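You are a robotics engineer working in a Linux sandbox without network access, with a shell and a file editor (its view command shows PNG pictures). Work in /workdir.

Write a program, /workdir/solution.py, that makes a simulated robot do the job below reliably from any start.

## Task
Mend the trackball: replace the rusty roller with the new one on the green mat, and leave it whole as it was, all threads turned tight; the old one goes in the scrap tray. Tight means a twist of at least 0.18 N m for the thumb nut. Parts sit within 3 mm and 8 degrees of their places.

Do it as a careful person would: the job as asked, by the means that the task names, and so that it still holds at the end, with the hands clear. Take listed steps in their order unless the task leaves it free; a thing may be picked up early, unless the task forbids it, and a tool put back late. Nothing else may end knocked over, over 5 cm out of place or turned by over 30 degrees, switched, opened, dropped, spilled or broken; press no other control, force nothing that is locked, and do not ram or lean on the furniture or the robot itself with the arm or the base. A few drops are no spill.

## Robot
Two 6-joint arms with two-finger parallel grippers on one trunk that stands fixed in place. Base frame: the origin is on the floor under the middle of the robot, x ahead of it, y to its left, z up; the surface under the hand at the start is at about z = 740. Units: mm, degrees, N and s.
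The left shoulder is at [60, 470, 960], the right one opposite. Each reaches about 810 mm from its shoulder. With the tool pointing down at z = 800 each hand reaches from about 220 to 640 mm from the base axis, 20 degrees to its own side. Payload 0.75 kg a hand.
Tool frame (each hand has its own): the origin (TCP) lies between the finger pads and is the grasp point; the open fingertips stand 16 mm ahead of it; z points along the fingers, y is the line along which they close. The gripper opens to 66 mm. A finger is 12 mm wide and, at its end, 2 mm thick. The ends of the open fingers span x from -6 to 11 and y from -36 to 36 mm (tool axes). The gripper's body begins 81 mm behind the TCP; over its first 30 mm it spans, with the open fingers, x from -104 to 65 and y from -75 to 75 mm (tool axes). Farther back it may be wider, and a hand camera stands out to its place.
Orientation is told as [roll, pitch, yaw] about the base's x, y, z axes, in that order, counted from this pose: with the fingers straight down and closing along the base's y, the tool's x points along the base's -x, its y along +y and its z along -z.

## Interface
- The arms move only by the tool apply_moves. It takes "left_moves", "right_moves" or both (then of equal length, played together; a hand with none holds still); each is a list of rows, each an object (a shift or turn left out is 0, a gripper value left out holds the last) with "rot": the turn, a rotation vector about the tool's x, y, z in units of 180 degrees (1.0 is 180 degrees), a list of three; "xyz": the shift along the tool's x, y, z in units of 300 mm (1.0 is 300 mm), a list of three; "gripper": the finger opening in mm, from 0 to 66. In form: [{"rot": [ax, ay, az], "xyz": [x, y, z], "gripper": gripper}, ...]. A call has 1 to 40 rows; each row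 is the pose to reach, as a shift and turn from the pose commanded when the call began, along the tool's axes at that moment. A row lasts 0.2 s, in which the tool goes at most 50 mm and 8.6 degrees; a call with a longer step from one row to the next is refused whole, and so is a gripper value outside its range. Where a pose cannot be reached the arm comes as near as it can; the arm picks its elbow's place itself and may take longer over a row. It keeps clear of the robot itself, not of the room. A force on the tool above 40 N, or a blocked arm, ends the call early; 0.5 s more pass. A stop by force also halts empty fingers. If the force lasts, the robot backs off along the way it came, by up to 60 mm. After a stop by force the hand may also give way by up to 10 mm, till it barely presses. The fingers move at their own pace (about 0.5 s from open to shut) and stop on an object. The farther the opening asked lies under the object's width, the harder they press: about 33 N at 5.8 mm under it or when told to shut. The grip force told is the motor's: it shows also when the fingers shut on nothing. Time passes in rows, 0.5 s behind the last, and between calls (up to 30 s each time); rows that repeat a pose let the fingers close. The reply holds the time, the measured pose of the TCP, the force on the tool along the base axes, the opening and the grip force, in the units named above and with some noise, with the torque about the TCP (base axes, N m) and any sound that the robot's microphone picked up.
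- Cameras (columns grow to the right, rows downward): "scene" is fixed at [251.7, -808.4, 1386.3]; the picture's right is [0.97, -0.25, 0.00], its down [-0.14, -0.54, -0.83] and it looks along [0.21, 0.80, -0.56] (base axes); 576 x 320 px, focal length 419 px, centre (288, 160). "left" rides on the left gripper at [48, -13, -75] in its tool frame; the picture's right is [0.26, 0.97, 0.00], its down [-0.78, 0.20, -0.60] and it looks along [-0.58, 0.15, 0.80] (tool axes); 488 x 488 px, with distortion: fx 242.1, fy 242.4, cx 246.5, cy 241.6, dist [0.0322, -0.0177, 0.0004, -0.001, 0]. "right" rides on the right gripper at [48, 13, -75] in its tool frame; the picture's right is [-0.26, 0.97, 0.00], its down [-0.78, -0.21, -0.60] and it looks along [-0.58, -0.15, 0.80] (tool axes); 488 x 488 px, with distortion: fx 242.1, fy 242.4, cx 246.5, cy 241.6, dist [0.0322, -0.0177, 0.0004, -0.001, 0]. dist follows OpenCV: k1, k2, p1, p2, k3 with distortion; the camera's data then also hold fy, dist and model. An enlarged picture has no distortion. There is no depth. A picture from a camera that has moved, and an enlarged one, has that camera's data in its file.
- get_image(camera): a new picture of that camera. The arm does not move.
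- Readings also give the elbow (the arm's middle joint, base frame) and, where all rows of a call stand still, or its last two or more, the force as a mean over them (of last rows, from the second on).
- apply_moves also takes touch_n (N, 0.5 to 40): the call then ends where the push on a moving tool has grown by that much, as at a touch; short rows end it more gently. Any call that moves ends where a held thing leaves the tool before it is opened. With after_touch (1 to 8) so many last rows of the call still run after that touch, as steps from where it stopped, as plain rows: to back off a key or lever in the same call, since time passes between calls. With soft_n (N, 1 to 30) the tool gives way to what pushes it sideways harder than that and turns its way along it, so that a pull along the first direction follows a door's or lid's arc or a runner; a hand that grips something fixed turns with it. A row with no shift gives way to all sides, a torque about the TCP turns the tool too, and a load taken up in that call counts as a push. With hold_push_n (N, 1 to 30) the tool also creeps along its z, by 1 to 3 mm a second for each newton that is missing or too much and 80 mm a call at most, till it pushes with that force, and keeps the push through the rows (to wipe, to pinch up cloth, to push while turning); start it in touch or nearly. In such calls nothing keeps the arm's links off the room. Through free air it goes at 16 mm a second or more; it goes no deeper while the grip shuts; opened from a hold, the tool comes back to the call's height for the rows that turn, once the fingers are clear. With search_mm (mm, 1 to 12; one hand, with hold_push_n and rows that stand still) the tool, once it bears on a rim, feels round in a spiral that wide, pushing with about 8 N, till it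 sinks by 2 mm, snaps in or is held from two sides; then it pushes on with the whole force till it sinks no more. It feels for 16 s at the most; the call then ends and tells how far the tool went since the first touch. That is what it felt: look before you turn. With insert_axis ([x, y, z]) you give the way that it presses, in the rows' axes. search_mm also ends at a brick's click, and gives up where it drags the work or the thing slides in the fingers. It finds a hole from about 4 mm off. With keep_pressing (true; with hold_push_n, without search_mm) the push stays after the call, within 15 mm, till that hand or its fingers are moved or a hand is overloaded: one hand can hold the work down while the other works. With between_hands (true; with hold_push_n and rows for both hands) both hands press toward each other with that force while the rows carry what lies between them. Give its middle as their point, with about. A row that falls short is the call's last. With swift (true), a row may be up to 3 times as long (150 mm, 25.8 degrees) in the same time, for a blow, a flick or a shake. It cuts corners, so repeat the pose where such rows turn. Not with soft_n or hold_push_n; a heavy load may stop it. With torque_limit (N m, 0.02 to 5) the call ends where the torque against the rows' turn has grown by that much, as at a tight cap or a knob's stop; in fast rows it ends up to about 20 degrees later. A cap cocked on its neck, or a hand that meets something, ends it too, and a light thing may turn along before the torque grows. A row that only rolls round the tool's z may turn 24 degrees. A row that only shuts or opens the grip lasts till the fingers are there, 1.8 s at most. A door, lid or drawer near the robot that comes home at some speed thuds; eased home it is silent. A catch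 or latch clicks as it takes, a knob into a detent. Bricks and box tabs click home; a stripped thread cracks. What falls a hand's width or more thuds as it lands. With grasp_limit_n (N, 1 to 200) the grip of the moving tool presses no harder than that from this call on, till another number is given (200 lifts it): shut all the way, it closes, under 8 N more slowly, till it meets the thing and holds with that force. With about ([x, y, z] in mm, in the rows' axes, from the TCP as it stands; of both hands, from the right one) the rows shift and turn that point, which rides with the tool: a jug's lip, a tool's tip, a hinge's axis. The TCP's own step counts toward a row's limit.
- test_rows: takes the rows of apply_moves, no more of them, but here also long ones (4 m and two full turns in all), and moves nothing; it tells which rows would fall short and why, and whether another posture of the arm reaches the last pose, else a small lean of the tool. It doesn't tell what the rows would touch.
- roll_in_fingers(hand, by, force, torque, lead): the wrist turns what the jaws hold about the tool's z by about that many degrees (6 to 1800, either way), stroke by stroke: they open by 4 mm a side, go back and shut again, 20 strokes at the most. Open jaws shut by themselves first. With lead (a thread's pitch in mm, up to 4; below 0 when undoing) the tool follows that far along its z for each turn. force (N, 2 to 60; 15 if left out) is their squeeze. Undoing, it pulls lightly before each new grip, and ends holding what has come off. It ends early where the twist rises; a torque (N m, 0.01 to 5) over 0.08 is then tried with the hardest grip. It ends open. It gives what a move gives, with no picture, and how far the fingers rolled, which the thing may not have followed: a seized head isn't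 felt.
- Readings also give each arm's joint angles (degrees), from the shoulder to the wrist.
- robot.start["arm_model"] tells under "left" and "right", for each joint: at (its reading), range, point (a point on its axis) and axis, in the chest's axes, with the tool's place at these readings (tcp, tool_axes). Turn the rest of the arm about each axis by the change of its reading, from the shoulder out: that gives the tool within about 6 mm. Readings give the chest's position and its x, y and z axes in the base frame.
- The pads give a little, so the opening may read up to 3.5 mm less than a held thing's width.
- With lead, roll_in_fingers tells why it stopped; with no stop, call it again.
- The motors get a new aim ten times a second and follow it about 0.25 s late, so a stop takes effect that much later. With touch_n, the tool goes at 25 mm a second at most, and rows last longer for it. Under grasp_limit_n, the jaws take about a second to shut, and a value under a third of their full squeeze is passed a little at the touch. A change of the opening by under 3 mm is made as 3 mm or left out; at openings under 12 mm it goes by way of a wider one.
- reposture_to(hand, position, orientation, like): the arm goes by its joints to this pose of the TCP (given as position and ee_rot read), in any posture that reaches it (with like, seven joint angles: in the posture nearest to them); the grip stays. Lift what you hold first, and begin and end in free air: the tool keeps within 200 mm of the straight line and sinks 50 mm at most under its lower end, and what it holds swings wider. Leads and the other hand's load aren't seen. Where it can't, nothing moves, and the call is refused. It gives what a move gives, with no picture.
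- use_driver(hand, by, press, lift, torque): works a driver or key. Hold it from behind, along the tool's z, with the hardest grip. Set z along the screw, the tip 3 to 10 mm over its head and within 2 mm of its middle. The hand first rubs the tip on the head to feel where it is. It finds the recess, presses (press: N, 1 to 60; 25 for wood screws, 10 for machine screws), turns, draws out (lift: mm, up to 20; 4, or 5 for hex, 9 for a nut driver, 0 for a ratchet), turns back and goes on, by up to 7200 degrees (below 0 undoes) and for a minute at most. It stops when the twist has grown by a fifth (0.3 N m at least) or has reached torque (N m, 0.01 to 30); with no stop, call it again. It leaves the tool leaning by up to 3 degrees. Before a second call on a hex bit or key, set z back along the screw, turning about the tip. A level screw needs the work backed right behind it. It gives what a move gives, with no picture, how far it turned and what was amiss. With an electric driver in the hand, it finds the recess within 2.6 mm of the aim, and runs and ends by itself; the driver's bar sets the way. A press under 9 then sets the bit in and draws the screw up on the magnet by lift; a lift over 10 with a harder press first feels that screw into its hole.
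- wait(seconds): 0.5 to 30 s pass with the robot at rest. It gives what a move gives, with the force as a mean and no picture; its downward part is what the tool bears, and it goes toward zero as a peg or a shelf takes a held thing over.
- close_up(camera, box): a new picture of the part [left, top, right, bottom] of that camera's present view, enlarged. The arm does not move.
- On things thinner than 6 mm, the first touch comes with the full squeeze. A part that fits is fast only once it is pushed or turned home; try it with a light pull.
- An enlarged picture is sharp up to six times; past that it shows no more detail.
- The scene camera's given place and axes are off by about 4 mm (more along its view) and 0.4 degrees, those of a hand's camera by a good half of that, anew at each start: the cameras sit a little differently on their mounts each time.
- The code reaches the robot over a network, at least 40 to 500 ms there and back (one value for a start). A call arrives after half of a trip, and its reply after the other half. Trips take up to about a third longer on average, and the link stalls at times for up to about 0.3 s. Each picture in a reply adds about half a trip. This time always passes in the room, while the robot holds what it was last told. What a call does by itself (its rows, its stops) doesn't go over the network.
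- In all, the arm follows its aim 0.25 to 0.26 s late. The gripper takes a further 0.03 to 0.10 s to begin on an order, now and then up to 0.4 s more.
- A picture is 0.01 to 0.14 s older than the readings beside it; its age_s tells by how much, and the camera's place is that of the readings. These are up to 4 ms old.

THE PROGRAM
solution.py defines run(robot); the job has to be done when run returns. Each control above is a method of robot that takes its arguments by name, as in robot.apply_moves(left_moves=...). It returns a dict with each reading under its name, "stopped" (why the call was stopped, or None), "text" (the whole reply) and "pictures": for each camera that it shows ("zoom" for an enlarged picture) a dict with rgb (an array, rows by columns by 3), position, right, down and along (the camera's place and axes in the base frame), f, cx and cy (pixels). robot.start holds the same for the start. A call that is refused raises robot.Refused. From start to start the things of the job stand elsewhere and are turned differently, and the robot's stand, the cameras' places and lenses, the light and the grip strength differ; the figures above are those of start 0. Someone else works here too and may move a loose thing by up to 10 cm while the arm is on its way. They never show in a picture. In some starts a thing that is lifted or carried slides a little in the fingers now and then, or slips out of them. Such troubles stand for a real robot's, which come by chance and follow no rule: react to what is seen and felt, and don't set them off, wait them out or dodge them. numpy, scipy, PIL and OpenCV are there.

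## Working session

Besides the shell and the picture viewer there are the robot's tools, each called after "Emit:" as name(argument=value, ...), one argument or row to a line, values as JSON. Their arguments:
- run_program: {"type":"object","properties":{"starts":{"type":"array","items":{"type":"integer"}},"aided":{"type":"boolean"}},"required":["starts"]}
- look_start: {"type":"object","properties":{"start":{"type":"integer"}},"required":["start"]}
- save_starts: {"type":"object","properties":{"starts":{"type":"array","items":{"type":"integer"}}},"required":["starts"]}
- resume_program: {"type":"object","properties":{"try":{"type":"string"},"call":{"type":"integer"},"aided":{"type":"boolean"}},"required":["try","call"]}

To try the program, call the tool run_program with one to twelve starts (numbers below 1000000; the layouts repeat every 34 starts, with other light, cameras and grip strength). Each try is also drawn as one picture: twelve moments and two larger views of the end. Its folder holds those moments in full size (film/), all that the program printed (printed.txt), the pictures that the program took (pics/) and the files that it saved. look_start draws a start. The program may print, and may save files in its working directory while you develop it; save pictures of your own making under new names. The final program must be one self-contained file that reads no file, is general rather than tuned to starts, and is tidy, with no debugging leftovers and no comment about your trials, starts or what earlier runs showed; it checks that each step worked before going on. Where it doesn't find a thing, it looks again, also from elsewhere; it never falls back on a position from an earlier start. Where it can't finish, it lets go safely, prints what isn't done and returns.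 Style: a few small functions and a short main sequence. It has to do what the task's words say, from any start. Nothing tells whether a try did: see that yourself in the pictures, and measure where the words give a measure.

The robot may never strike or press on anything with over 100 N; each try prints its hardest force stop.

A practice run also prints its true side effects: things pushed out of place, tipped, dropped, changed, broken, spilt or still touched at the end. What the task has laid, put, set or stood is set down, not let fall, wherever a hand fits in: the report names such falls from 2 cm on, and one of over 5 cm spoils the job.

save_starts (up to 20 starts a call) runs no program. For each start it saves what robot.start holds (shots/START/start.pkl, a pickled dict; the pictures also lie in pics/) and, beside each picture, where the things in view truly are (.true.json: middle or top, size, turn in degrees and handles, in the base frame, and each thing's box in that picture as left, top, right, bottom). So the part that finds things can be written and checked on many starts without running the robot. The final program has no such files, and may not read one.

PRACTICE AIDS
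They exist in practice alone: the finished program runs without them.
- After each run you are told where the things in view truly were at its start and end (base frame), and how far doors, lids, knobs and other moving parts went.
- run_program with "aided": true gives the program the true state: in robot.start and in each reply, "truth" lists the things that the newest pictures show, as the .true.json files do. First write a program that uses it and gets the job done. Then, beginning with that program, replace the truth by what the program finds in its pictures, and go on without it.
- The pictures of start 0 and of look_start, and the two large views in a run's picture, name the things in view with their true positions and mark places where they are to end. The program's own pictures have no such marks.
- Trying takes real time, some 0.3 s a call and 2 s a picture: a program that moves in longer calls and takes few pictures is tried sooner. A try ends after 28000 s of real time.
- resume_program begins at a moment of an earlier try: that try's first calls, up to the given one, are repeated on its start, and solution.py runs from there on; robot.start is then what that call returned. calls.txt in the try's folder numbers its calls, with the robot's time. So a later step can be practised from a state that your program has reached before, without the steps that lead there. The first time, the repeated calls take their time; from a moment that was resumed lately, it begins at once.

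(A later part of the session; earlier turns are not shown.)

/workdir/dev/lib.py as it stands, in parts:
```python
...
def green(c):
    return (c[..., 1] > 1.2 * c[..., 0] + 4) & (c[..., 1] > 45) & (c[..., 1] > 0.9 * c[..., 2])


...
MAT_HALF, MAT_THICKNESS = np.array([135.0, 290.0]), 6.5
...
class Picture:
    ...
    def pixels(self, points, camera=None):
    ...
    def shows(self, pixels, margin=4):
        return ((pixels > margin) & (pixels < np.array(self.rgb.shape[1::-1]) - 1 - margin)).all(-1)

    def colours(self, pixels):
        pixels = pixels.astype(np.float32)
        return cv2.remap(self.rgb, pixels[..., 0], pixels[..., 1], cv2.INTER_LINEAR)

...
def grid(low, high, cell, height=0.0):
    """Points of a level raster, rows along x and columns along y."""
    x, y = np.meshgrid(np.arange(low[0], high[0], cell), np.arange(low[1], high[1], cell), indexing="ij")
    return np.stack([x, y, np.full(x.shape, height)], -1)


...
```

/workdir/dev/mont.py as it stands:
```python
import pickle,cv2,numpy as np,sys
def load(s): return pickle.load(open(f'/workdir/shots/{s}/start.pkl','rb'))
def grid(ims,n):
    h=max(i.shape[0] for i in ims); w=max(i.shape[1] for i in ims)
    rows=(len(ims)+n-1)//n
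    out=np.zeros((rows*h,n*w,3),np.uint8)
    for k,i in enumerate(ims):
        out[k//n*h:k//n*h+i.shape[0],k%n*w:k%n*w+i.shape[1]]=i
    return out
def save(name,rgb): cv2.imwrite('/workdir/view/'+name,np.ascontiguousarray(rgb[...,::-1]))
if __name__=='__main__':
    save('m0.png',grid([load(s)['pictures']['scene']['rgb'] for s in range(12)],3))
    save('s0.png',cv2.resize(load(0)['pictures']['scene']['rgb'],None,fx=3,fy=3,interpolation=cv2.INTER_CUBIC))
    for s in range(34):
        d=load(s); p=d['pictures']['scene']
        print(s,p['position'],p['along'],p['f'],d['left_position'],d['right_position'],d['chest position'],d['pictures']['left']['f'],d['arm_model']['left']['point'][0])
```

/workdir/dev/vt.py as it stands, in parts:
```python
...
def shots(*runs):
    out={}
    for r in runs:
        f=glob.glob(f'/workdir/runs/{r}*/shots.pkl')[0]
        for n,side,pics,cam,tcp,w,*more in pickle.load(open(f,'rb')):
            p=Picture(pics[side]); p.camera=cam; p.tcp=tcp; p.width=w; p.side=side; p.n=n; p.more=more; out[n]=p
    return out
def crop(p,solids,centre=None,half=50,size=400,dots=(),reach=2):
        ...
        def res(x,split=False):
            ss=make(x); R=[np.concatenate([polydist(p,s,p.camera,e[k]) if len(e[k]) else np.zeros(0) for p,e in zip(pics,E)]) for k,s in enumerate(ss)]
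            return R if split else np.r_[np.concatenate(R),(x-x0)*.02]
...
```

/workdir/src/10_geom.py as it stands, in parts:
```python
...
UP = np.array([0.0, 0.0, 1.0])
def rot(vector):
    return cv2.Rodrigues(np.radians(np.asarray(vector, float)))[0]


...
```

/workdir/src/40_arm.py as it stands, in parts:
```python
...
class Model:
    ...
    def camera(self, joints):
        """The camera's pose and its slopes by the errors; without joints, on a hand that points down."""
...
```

View /workdir/view/a.png

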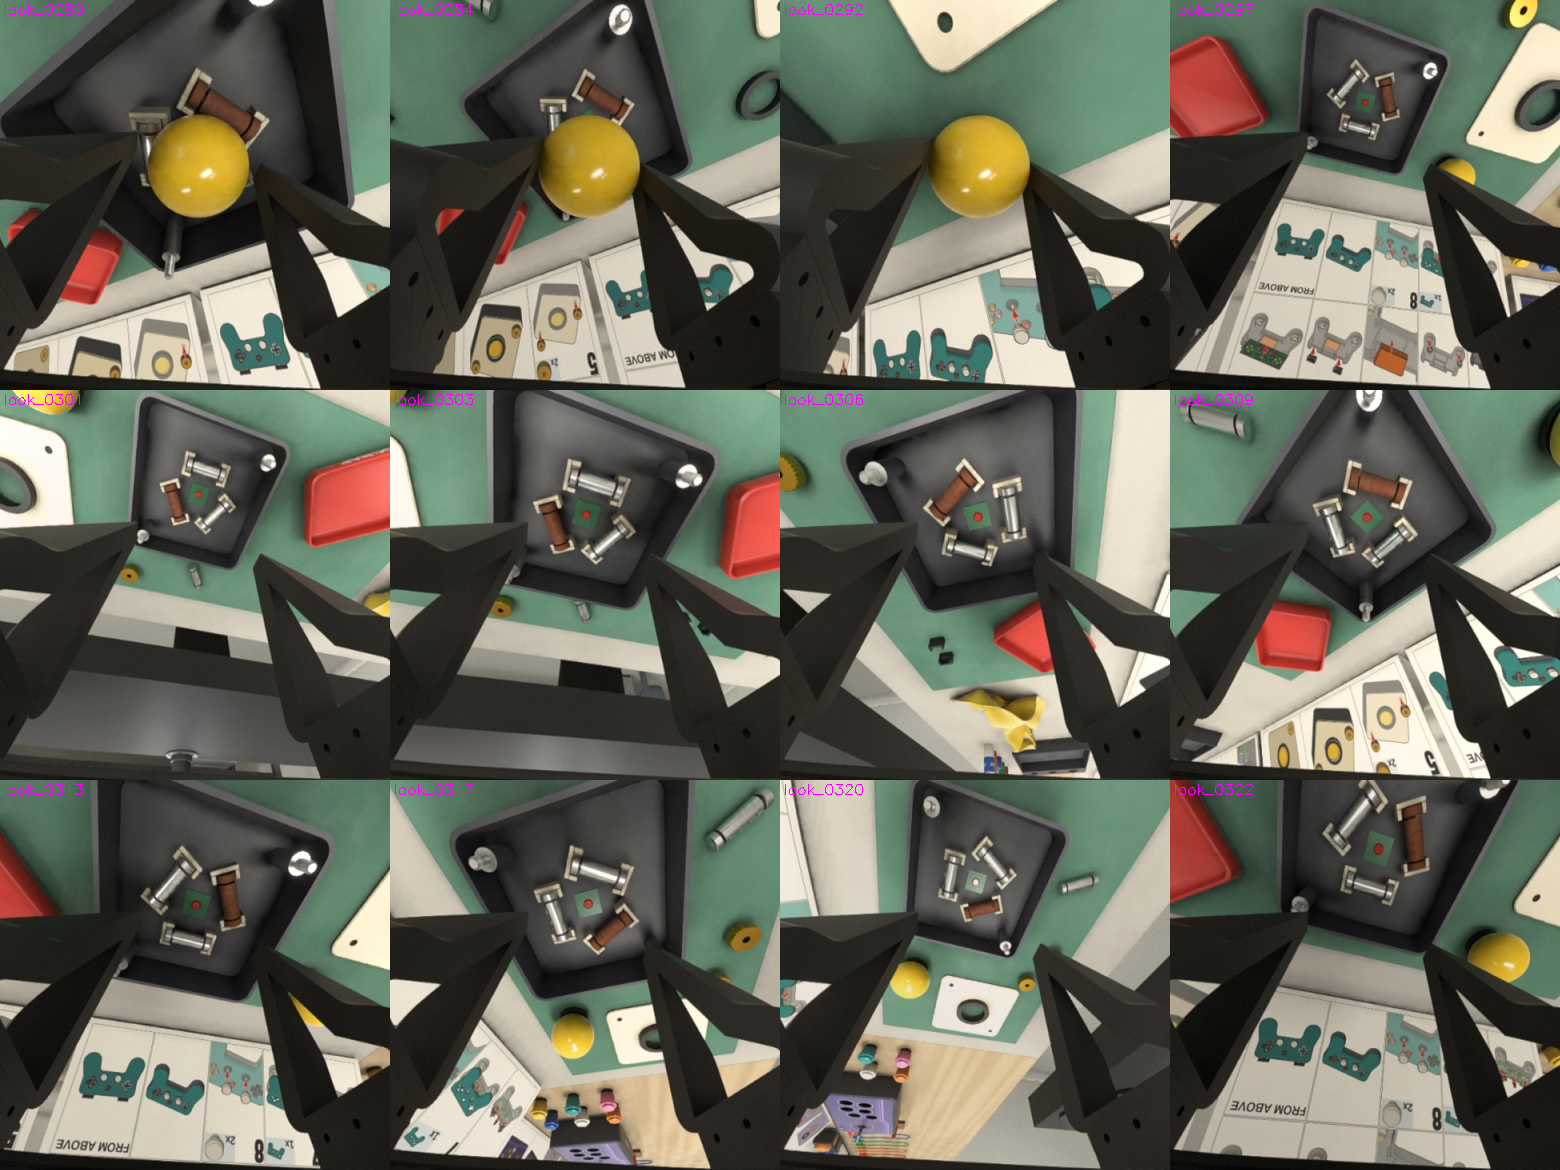

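```bash
cd /workdir && cat > dev/t19.py <<'E'
from vt import *
ims=[]
for run in ['018_start0','018_start1','018_start23','018_start26','018_start29','018_start30','017_start3']:
    S=shots(run); T={}
    for p in S.values():
        for n,c,y,t in p.more[1] or []: T[n]=(np.array(c),y,t)
    o=np.r_[T['green mat'][0][:2],746.5]
    c=T['roller'][0]-o; print(run,c,T['roller'][1:],T['green mat'][1],'tray',T['scrap tray'][0]-o,T['scrap tray'][1:])
    L=[(norm(p.camera[:3,3]-c),p) for p in S.values() if p.shows(p.pixels(c),15)]
    L.sort(key=lambda a:a[0])
    row=[crop(p,[],c,half=242*40/d,size=220) for d,p in L[:7]]
    print([(p.n,int(d)) for d,p in L])
    ims+=row+[np.zeros((220,220,3),np.uint8)]*(7-len(row))
save('a.png',tile(ims,7))
E
cd dev && python3 t19.py
```

```text
018_start0 [167.   -5.    0.5] (110.0, 61) -90.0 tray [ -23.  -243.    11.5] (175.0, 0)
[(25, 134), (23, 213), (19, 251), (41, 288), (35, 293), (13, 302), (31, 357), (33, 358), (29, 401), (17, 410), (7, 416), (21, 457), (2, 478), (1, 539)]
018_start1 [ -78.  -113.     6.5] (69.0, 0) -90.0 tray [  49.  -180.    11.5] (-80.0, 0)
[(34, 195), (23, 205), (42, 206), (30, 215), (36, 235), (32, 238), (40, 243), (15, 275), (17, 279), (26, 294), (13, 310), (7, 359)]
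018_start23 [-183.  -123.     0.5] (119.0, 158) -90.0 tray [ 111.  -150.    11.5] (90.0, 0)
[(25, 144), (47, 148), (23, 207), (45, 211), (37, 246), (39, 249), (33, 268), (17, 275), (15, 324), (13, 363), (41, 398)]
018_start26 [-162.  -215.     0.5] (-137.0, 153) -90.0 tray [  13.  -202.    11.5] (-174.0, 0)
[(25, 138), (48, 139), (23, 204), (46, 206), (44, 228), (33, 246), (40, 309), (29, 328), (36, 329), (42, 359), (15, 380), (13, 417)]
018_start29 [179.  -46.    0.5] (-126.0, 137) -90.0 tray [  57.  -160.    11.5] (41.0, 0)
[(25, 133), (23, 205), (19, 266), (13, 331), (37, 349), (31, 359), (39, 410), (29, 414), (17, 427), (7, 438), (1, 446), (21, 486), (2, 510)]
018_start30 [-21.   96.    6.5] (-175.0, 0) -90.0 tray [-139.     6.    11.5] (-89.0, 9)
[(23, 204), (13, 212), (17, 272), (21, 283), (7, 296), (34, 312), (36, 324), (32, 371), (30, 373), (2, 380), (38, 483), (1, 484)]
017_start3 [-151.   -55.    -0.5] (-122.0, 56) -90.0 tray [  70.  -165.    11.5] (34.0, 0)
[(25, 135), (48, 139), (23, 206), (46, 207), (39, 232), (17, 241), (37, 247), (15, 269), (33, 278), (13, 306), (35, 313), (41, 416), (1, 417)]
```

View /workdir/view/a.png

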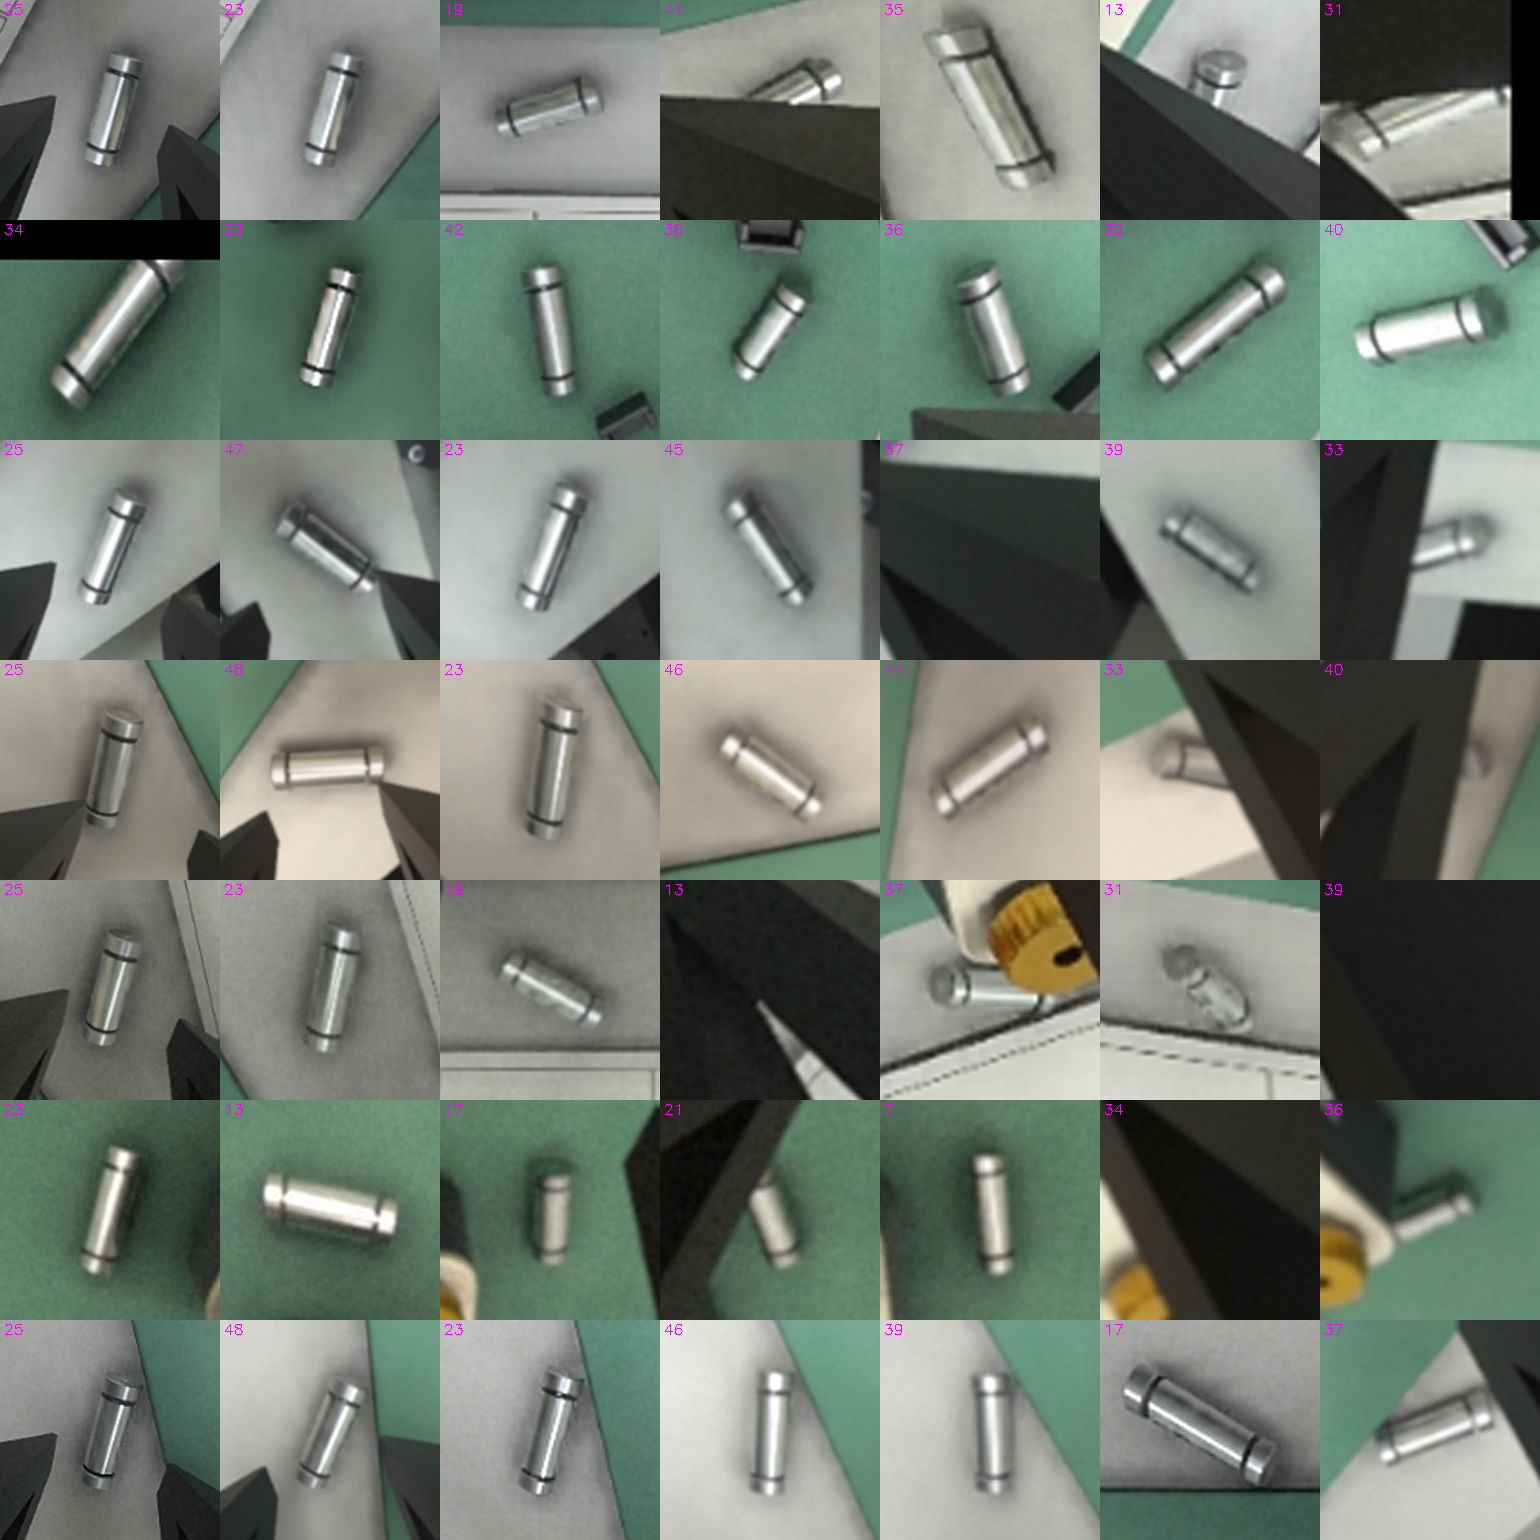

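```bash
cd /workdir && cat > dev/t20.py <<'E'
from vt import *
import time
def box_distance(points, half):
    beyond = np.abs(points) - half
    return norm(np.maximum(beyond, 0), axis=-1) + np.minimum(beyond.max(-1), 0)
def ground(points):
    return np.where(box_distance(points[...,:2], MAT_HALF) < 0, 0, -MAT_THICKNESS)
def shade(c): return np.log(c.mean(-1)+10)
def roller_score(p):
    pts=grid((-215,-330),(205,330),1.0); pts[...,2]=ground(pts)+12
    u=p.pixels(pts); c=p.colours(u); f=shade(c).astype(np.float32); ok=p.shows(u)
    grey=((c.min(-1)>0.62*c.max(-1))&~green(c)&ok&(c.max(-1)>45)).astype(np.float32)
    W=grid((-24,-24),(24.5,24.5),1.0); out=[]
    for yaw in range(0,180,10):
        L=W@rot(UP*yaw); x,y=L[...,0],L[...,1]
        def bar(s,y0=0):
            k=np.exp(-((x-s)/0.8)**2)*(np.abs(y-y0)<4.5); return (k/k.sum()).astype(np.float32)
        rs=[cv2.filter2D(f,-1,bar(s+d)-bar(s)) for s in(-13.8,13.8) for d in(-2.8,2.8)]
        k=((np.abs(x)<11)&(np.abs(y)<3)).astype(np.float32)
        rs.append(cv2.filter2D(grey,-1,k/k.sum())*0.7)
        out.append(np.min(rs,0))
    return pts,np.array(out)
if __name__=='__main__':
  ims=[]
  for run in ['018_start0','018_start1','018_start23','018_start26','018_start29','018_start30','017_start3']:
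    S=shots(run); T={}
    for p in S.values():
        for n,c,y,t in p.more[1] or []: T[n]=(np.array(c),y,t)
    o=np.r_[T['green mat'][0][:2],746.5]; c=T['roller'][0]-o; res=[];t0=time.time(); F=[]
    for p in list(S.values())[2:]:
        pts,sc=roller_score(p); m=sc.max(0); near=norm(pts[...,:2]-c[:2],axis=-1)<8
        tr=m[near].max(); fa=np.where(near,0,m); i=np.unravel_index(fa.argmax(),fa.shape)
        res.append('%d:%d/%d'%(p.n,100*tr,100*fa.max())); F.append((fa.max(),p,pts[i]))
    print(run,' '.join(res),round(time.time()-t0))
    F.sort(key=lambda a:-a[0]); ims+=[crop(p,[],q,40,220) for _,p,q in F[:5]]
  save('a.png',tile(ims,5))
E
cd dev && python3 t20.py
```

```text
018_start0 7:16/29 9:0/22 11:0/3 13:2/19 15:0/16 17:1/24 19:35/24 21:0/28 23:49/29 25:52/26 29:2/10 31:0/10 33:0/10 35:38/23 37:2/16 39:0/7 41:3/12 43:0/16 15
018_start1 7:3/28 9:0/24 11:0/14 13:14/20 15:35/19 17:0/23 19:0/22 21:0/28 23:70/25 26:27/11 28:3/16 30:35/15 32:39/15 34:27/35 36:37/8 38:0/28 40:37/14 42:44/14 15
018_start23 7:0/18 9:0/21 11:0/2 13:0/18 15:17/17 17:20/23 19:0/22 21:0/21 23:26/9 25:39/12 29:0/22 31:0/8 33:1/12 35:0/7 37:0/9 39:21/28 41:5/5 43:0/6 45:27/22 47:31/21 17
018_start26 7:0/24 9:0/25 11:0/3 13:0/20 15:4/15 17:0/28 19:0/24 21:0/22 23:34/9 25:33/8 29:16/8 31:0/7 33:1/18 36:4/6 38:0/22 40:4/15 42:0/6 44:25/7 46:24/24 48:31/10 17
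018_start29 7:4/22 9:0/23 11:0/4 13:3/20 15:0/14 17:9/23 19:27/23 21:9/31 23:37/14 25:47/18 29:16/28 31:11/12 33:0/10 35:0/7 37:25/25 39:0/19 41:0/12 43:0/8 16
018_start30 7:27/21 9:0/22 11:1/7 13:25/21 15:3/12 17:19/26 19:0/27 21:6/29 23:26/7 26:0/26 28:0/6 30:0/11 32:0/17 34:0/24 36:7/21 38:0/9 40:0/11 15
017_start3 7:0/24 9:0/24 11:0/7 13:0/20 15:19/21 17:46/28 19:0/25 21:0/26 23:47/11 25:52/14 29:0/25 31:0/7 33:15/20 35:15/13 37:22/14 39:23/9 41:6/12 44:0/10 46:22/6 48:27/18 18
```

View /workdir/view/a.png

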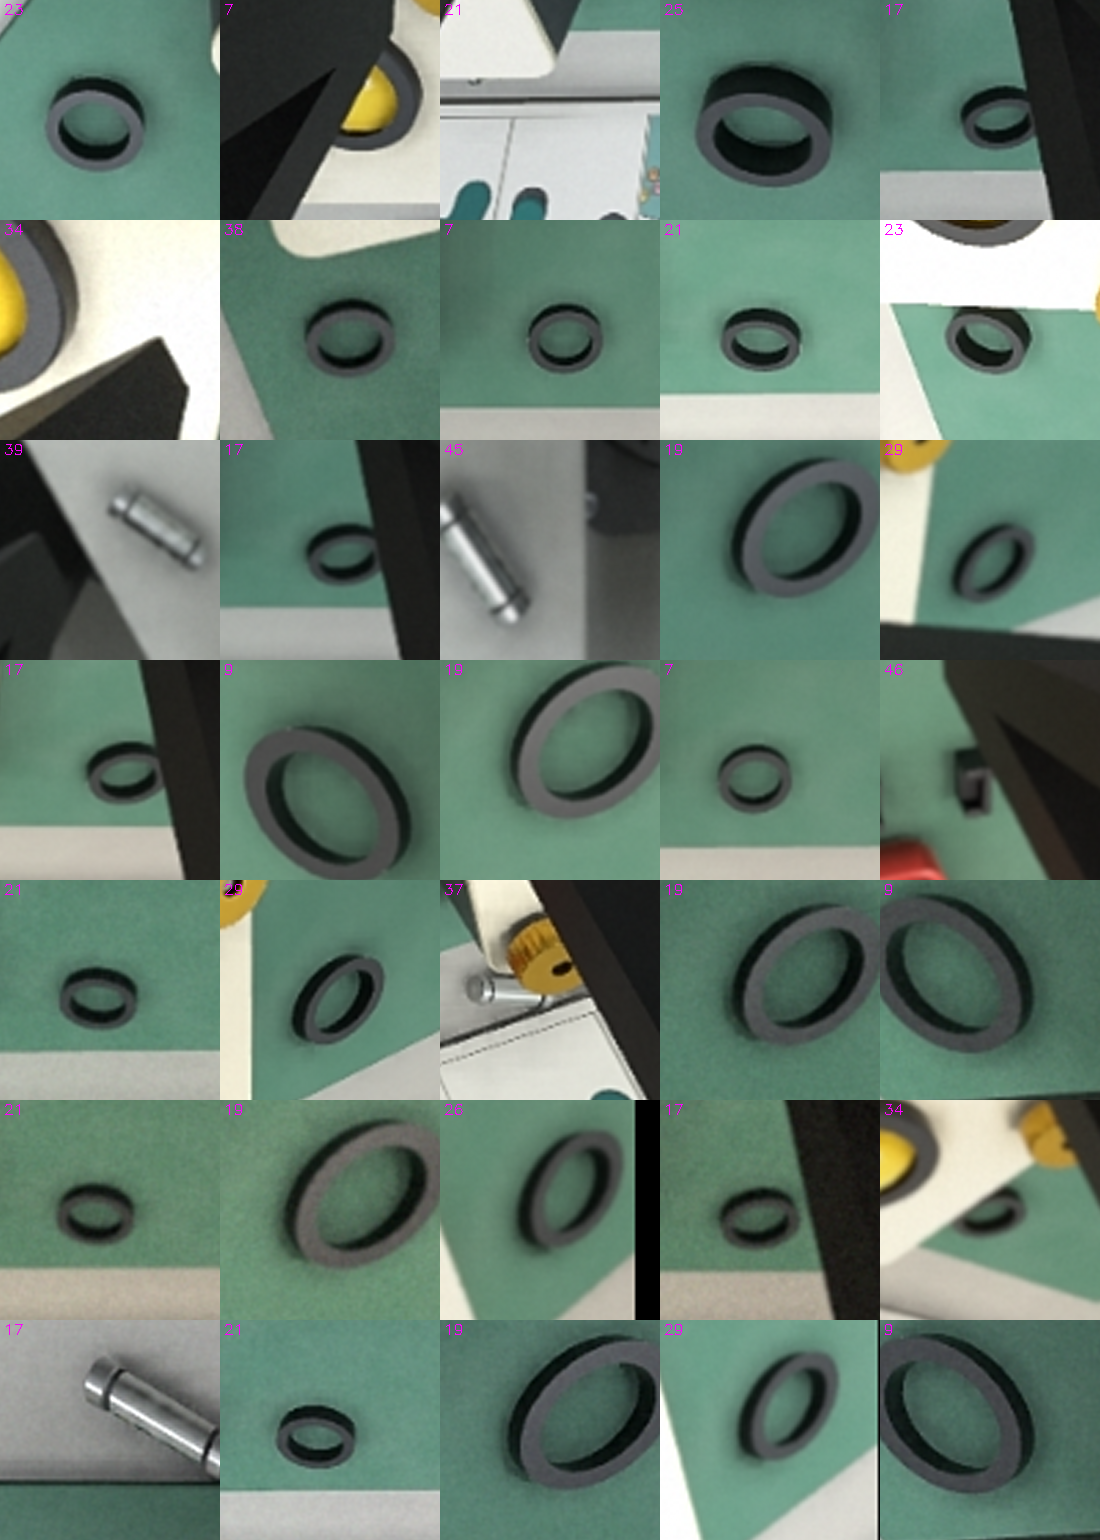

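```bash
cd /workdir && cat > dev/t21.py <<'E'
from vt import *
S=shots('008','009','010')
ims=[]
for n,p in S.items():
    print(n,p.tcp[:3,3],p.width)
    ims.append(crop(p,[],np.array([246,235.]),half=110,size=260))
save('a.png',tile(ims,7))
E
cd dev && python3 t21.py
```

```text
Traceback (most recent call last):
  File "/workdir/dev/t21.py", line 2, in <module>
    S=shots('008','009','010')
  File "/workdir/dev/vt.py", line 8, in shots
    f=glob.glob(f'/workdir/runs/{r}*/shots.pkl')[0]
      ~~~~~~~~~~~~~~~~~~~~~~~~~~~~~~~~~~~~~~~~~~^^^
IndexError: list index out of range
```

View /workdir/view/a.png

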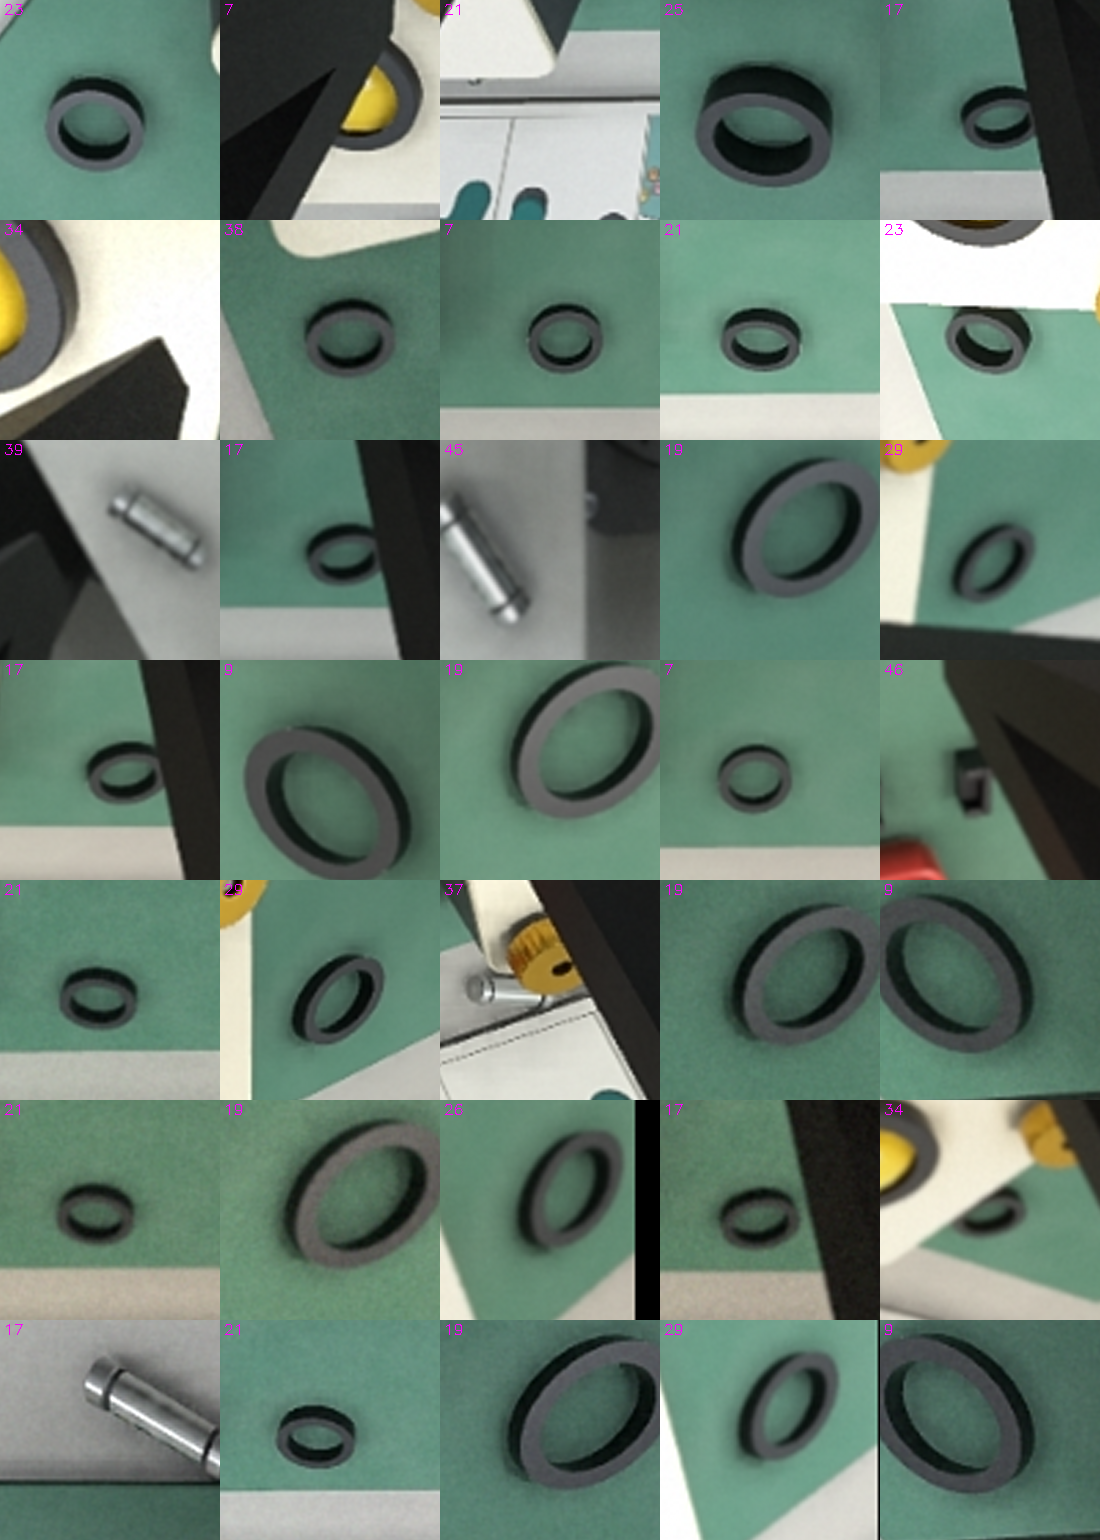

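```bash
cd /workdir/dev && ls ../runs/*/shots.pkl | tr '\n' ' ' && sed -i "s/'008','009','010'/'009','010'/" t21.py && python3 t21.py
```

```text
../runs/009_start9/shots.pkl ../runs/010_start9/shots.pkl ../runs/011_start9/shots.pkl ../runs/012_start9/shots.pkl ../runs/013_start9/shots.pkl ../runs/014_start9/shots.pkl ../runs/015_start9/shots.pkl ../runs/016_start0/shots.pkl ../runs/016_start1/shots.pkl ../runs/016_start10/shots.pkl ../runs/016_start13/shots.pkl ../runs/016_start23/shots.pkl ../runs/016_start26/shots.pkl ../runs/016_start29/shots.pkl ../runs/016_start3/shots.pkl ../runs/016_start30/shots.pkl ../runs/016_start4/shots.pkl ../runs/017_start3/shots.pkl ../runs/018_start0/shots.pkl ../runs/018_start1/shots.pkl ../runs/018_start23/shots.pkl ../runs/018_start26/shots.pkl ../runs/018_start29/shots.pkl ../runs/018_start30/shots.pkl 104 [-17.82  47.65  73.51] 34.2
107 [-21.11  50.73  93.09] 24.6
110 [-89.89 108.79  33.73] 24.6
112 [-89.35 109.89  19.38] 24.6
114 [-90.1  109.62  18.98] 39.6
117 [-21.29  49.99 106.75] 39.6
124 [ 75.73 -45.51  97.33] 39.6
126 [ 75.58 -45.2   72.31] 39.6
196 [ 71.58 -45.25  91.11] 24.1
214 [-105.86   68.26   18.16] 39.1
217 [ 25.49  -0.42 108.37] 66.0
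224 [28.6  -0.23 84.5 ] 66.0
230 [29.29  0.32 67.72] 66.0
232 [29.06 -0.04 67.91] 55.9
252 [28.68  0.58 86.67] 55.9
264 [-19.59 205.34  22.28] 55.9
266 [-19.54 205.43  22.36] 66.0
269 [ 27.56   2.54 124.75] 66.0
271 [ 30.03  -0.   107.94] 66.0
273 [ 29.28   1.49 105.08] 66.0
```

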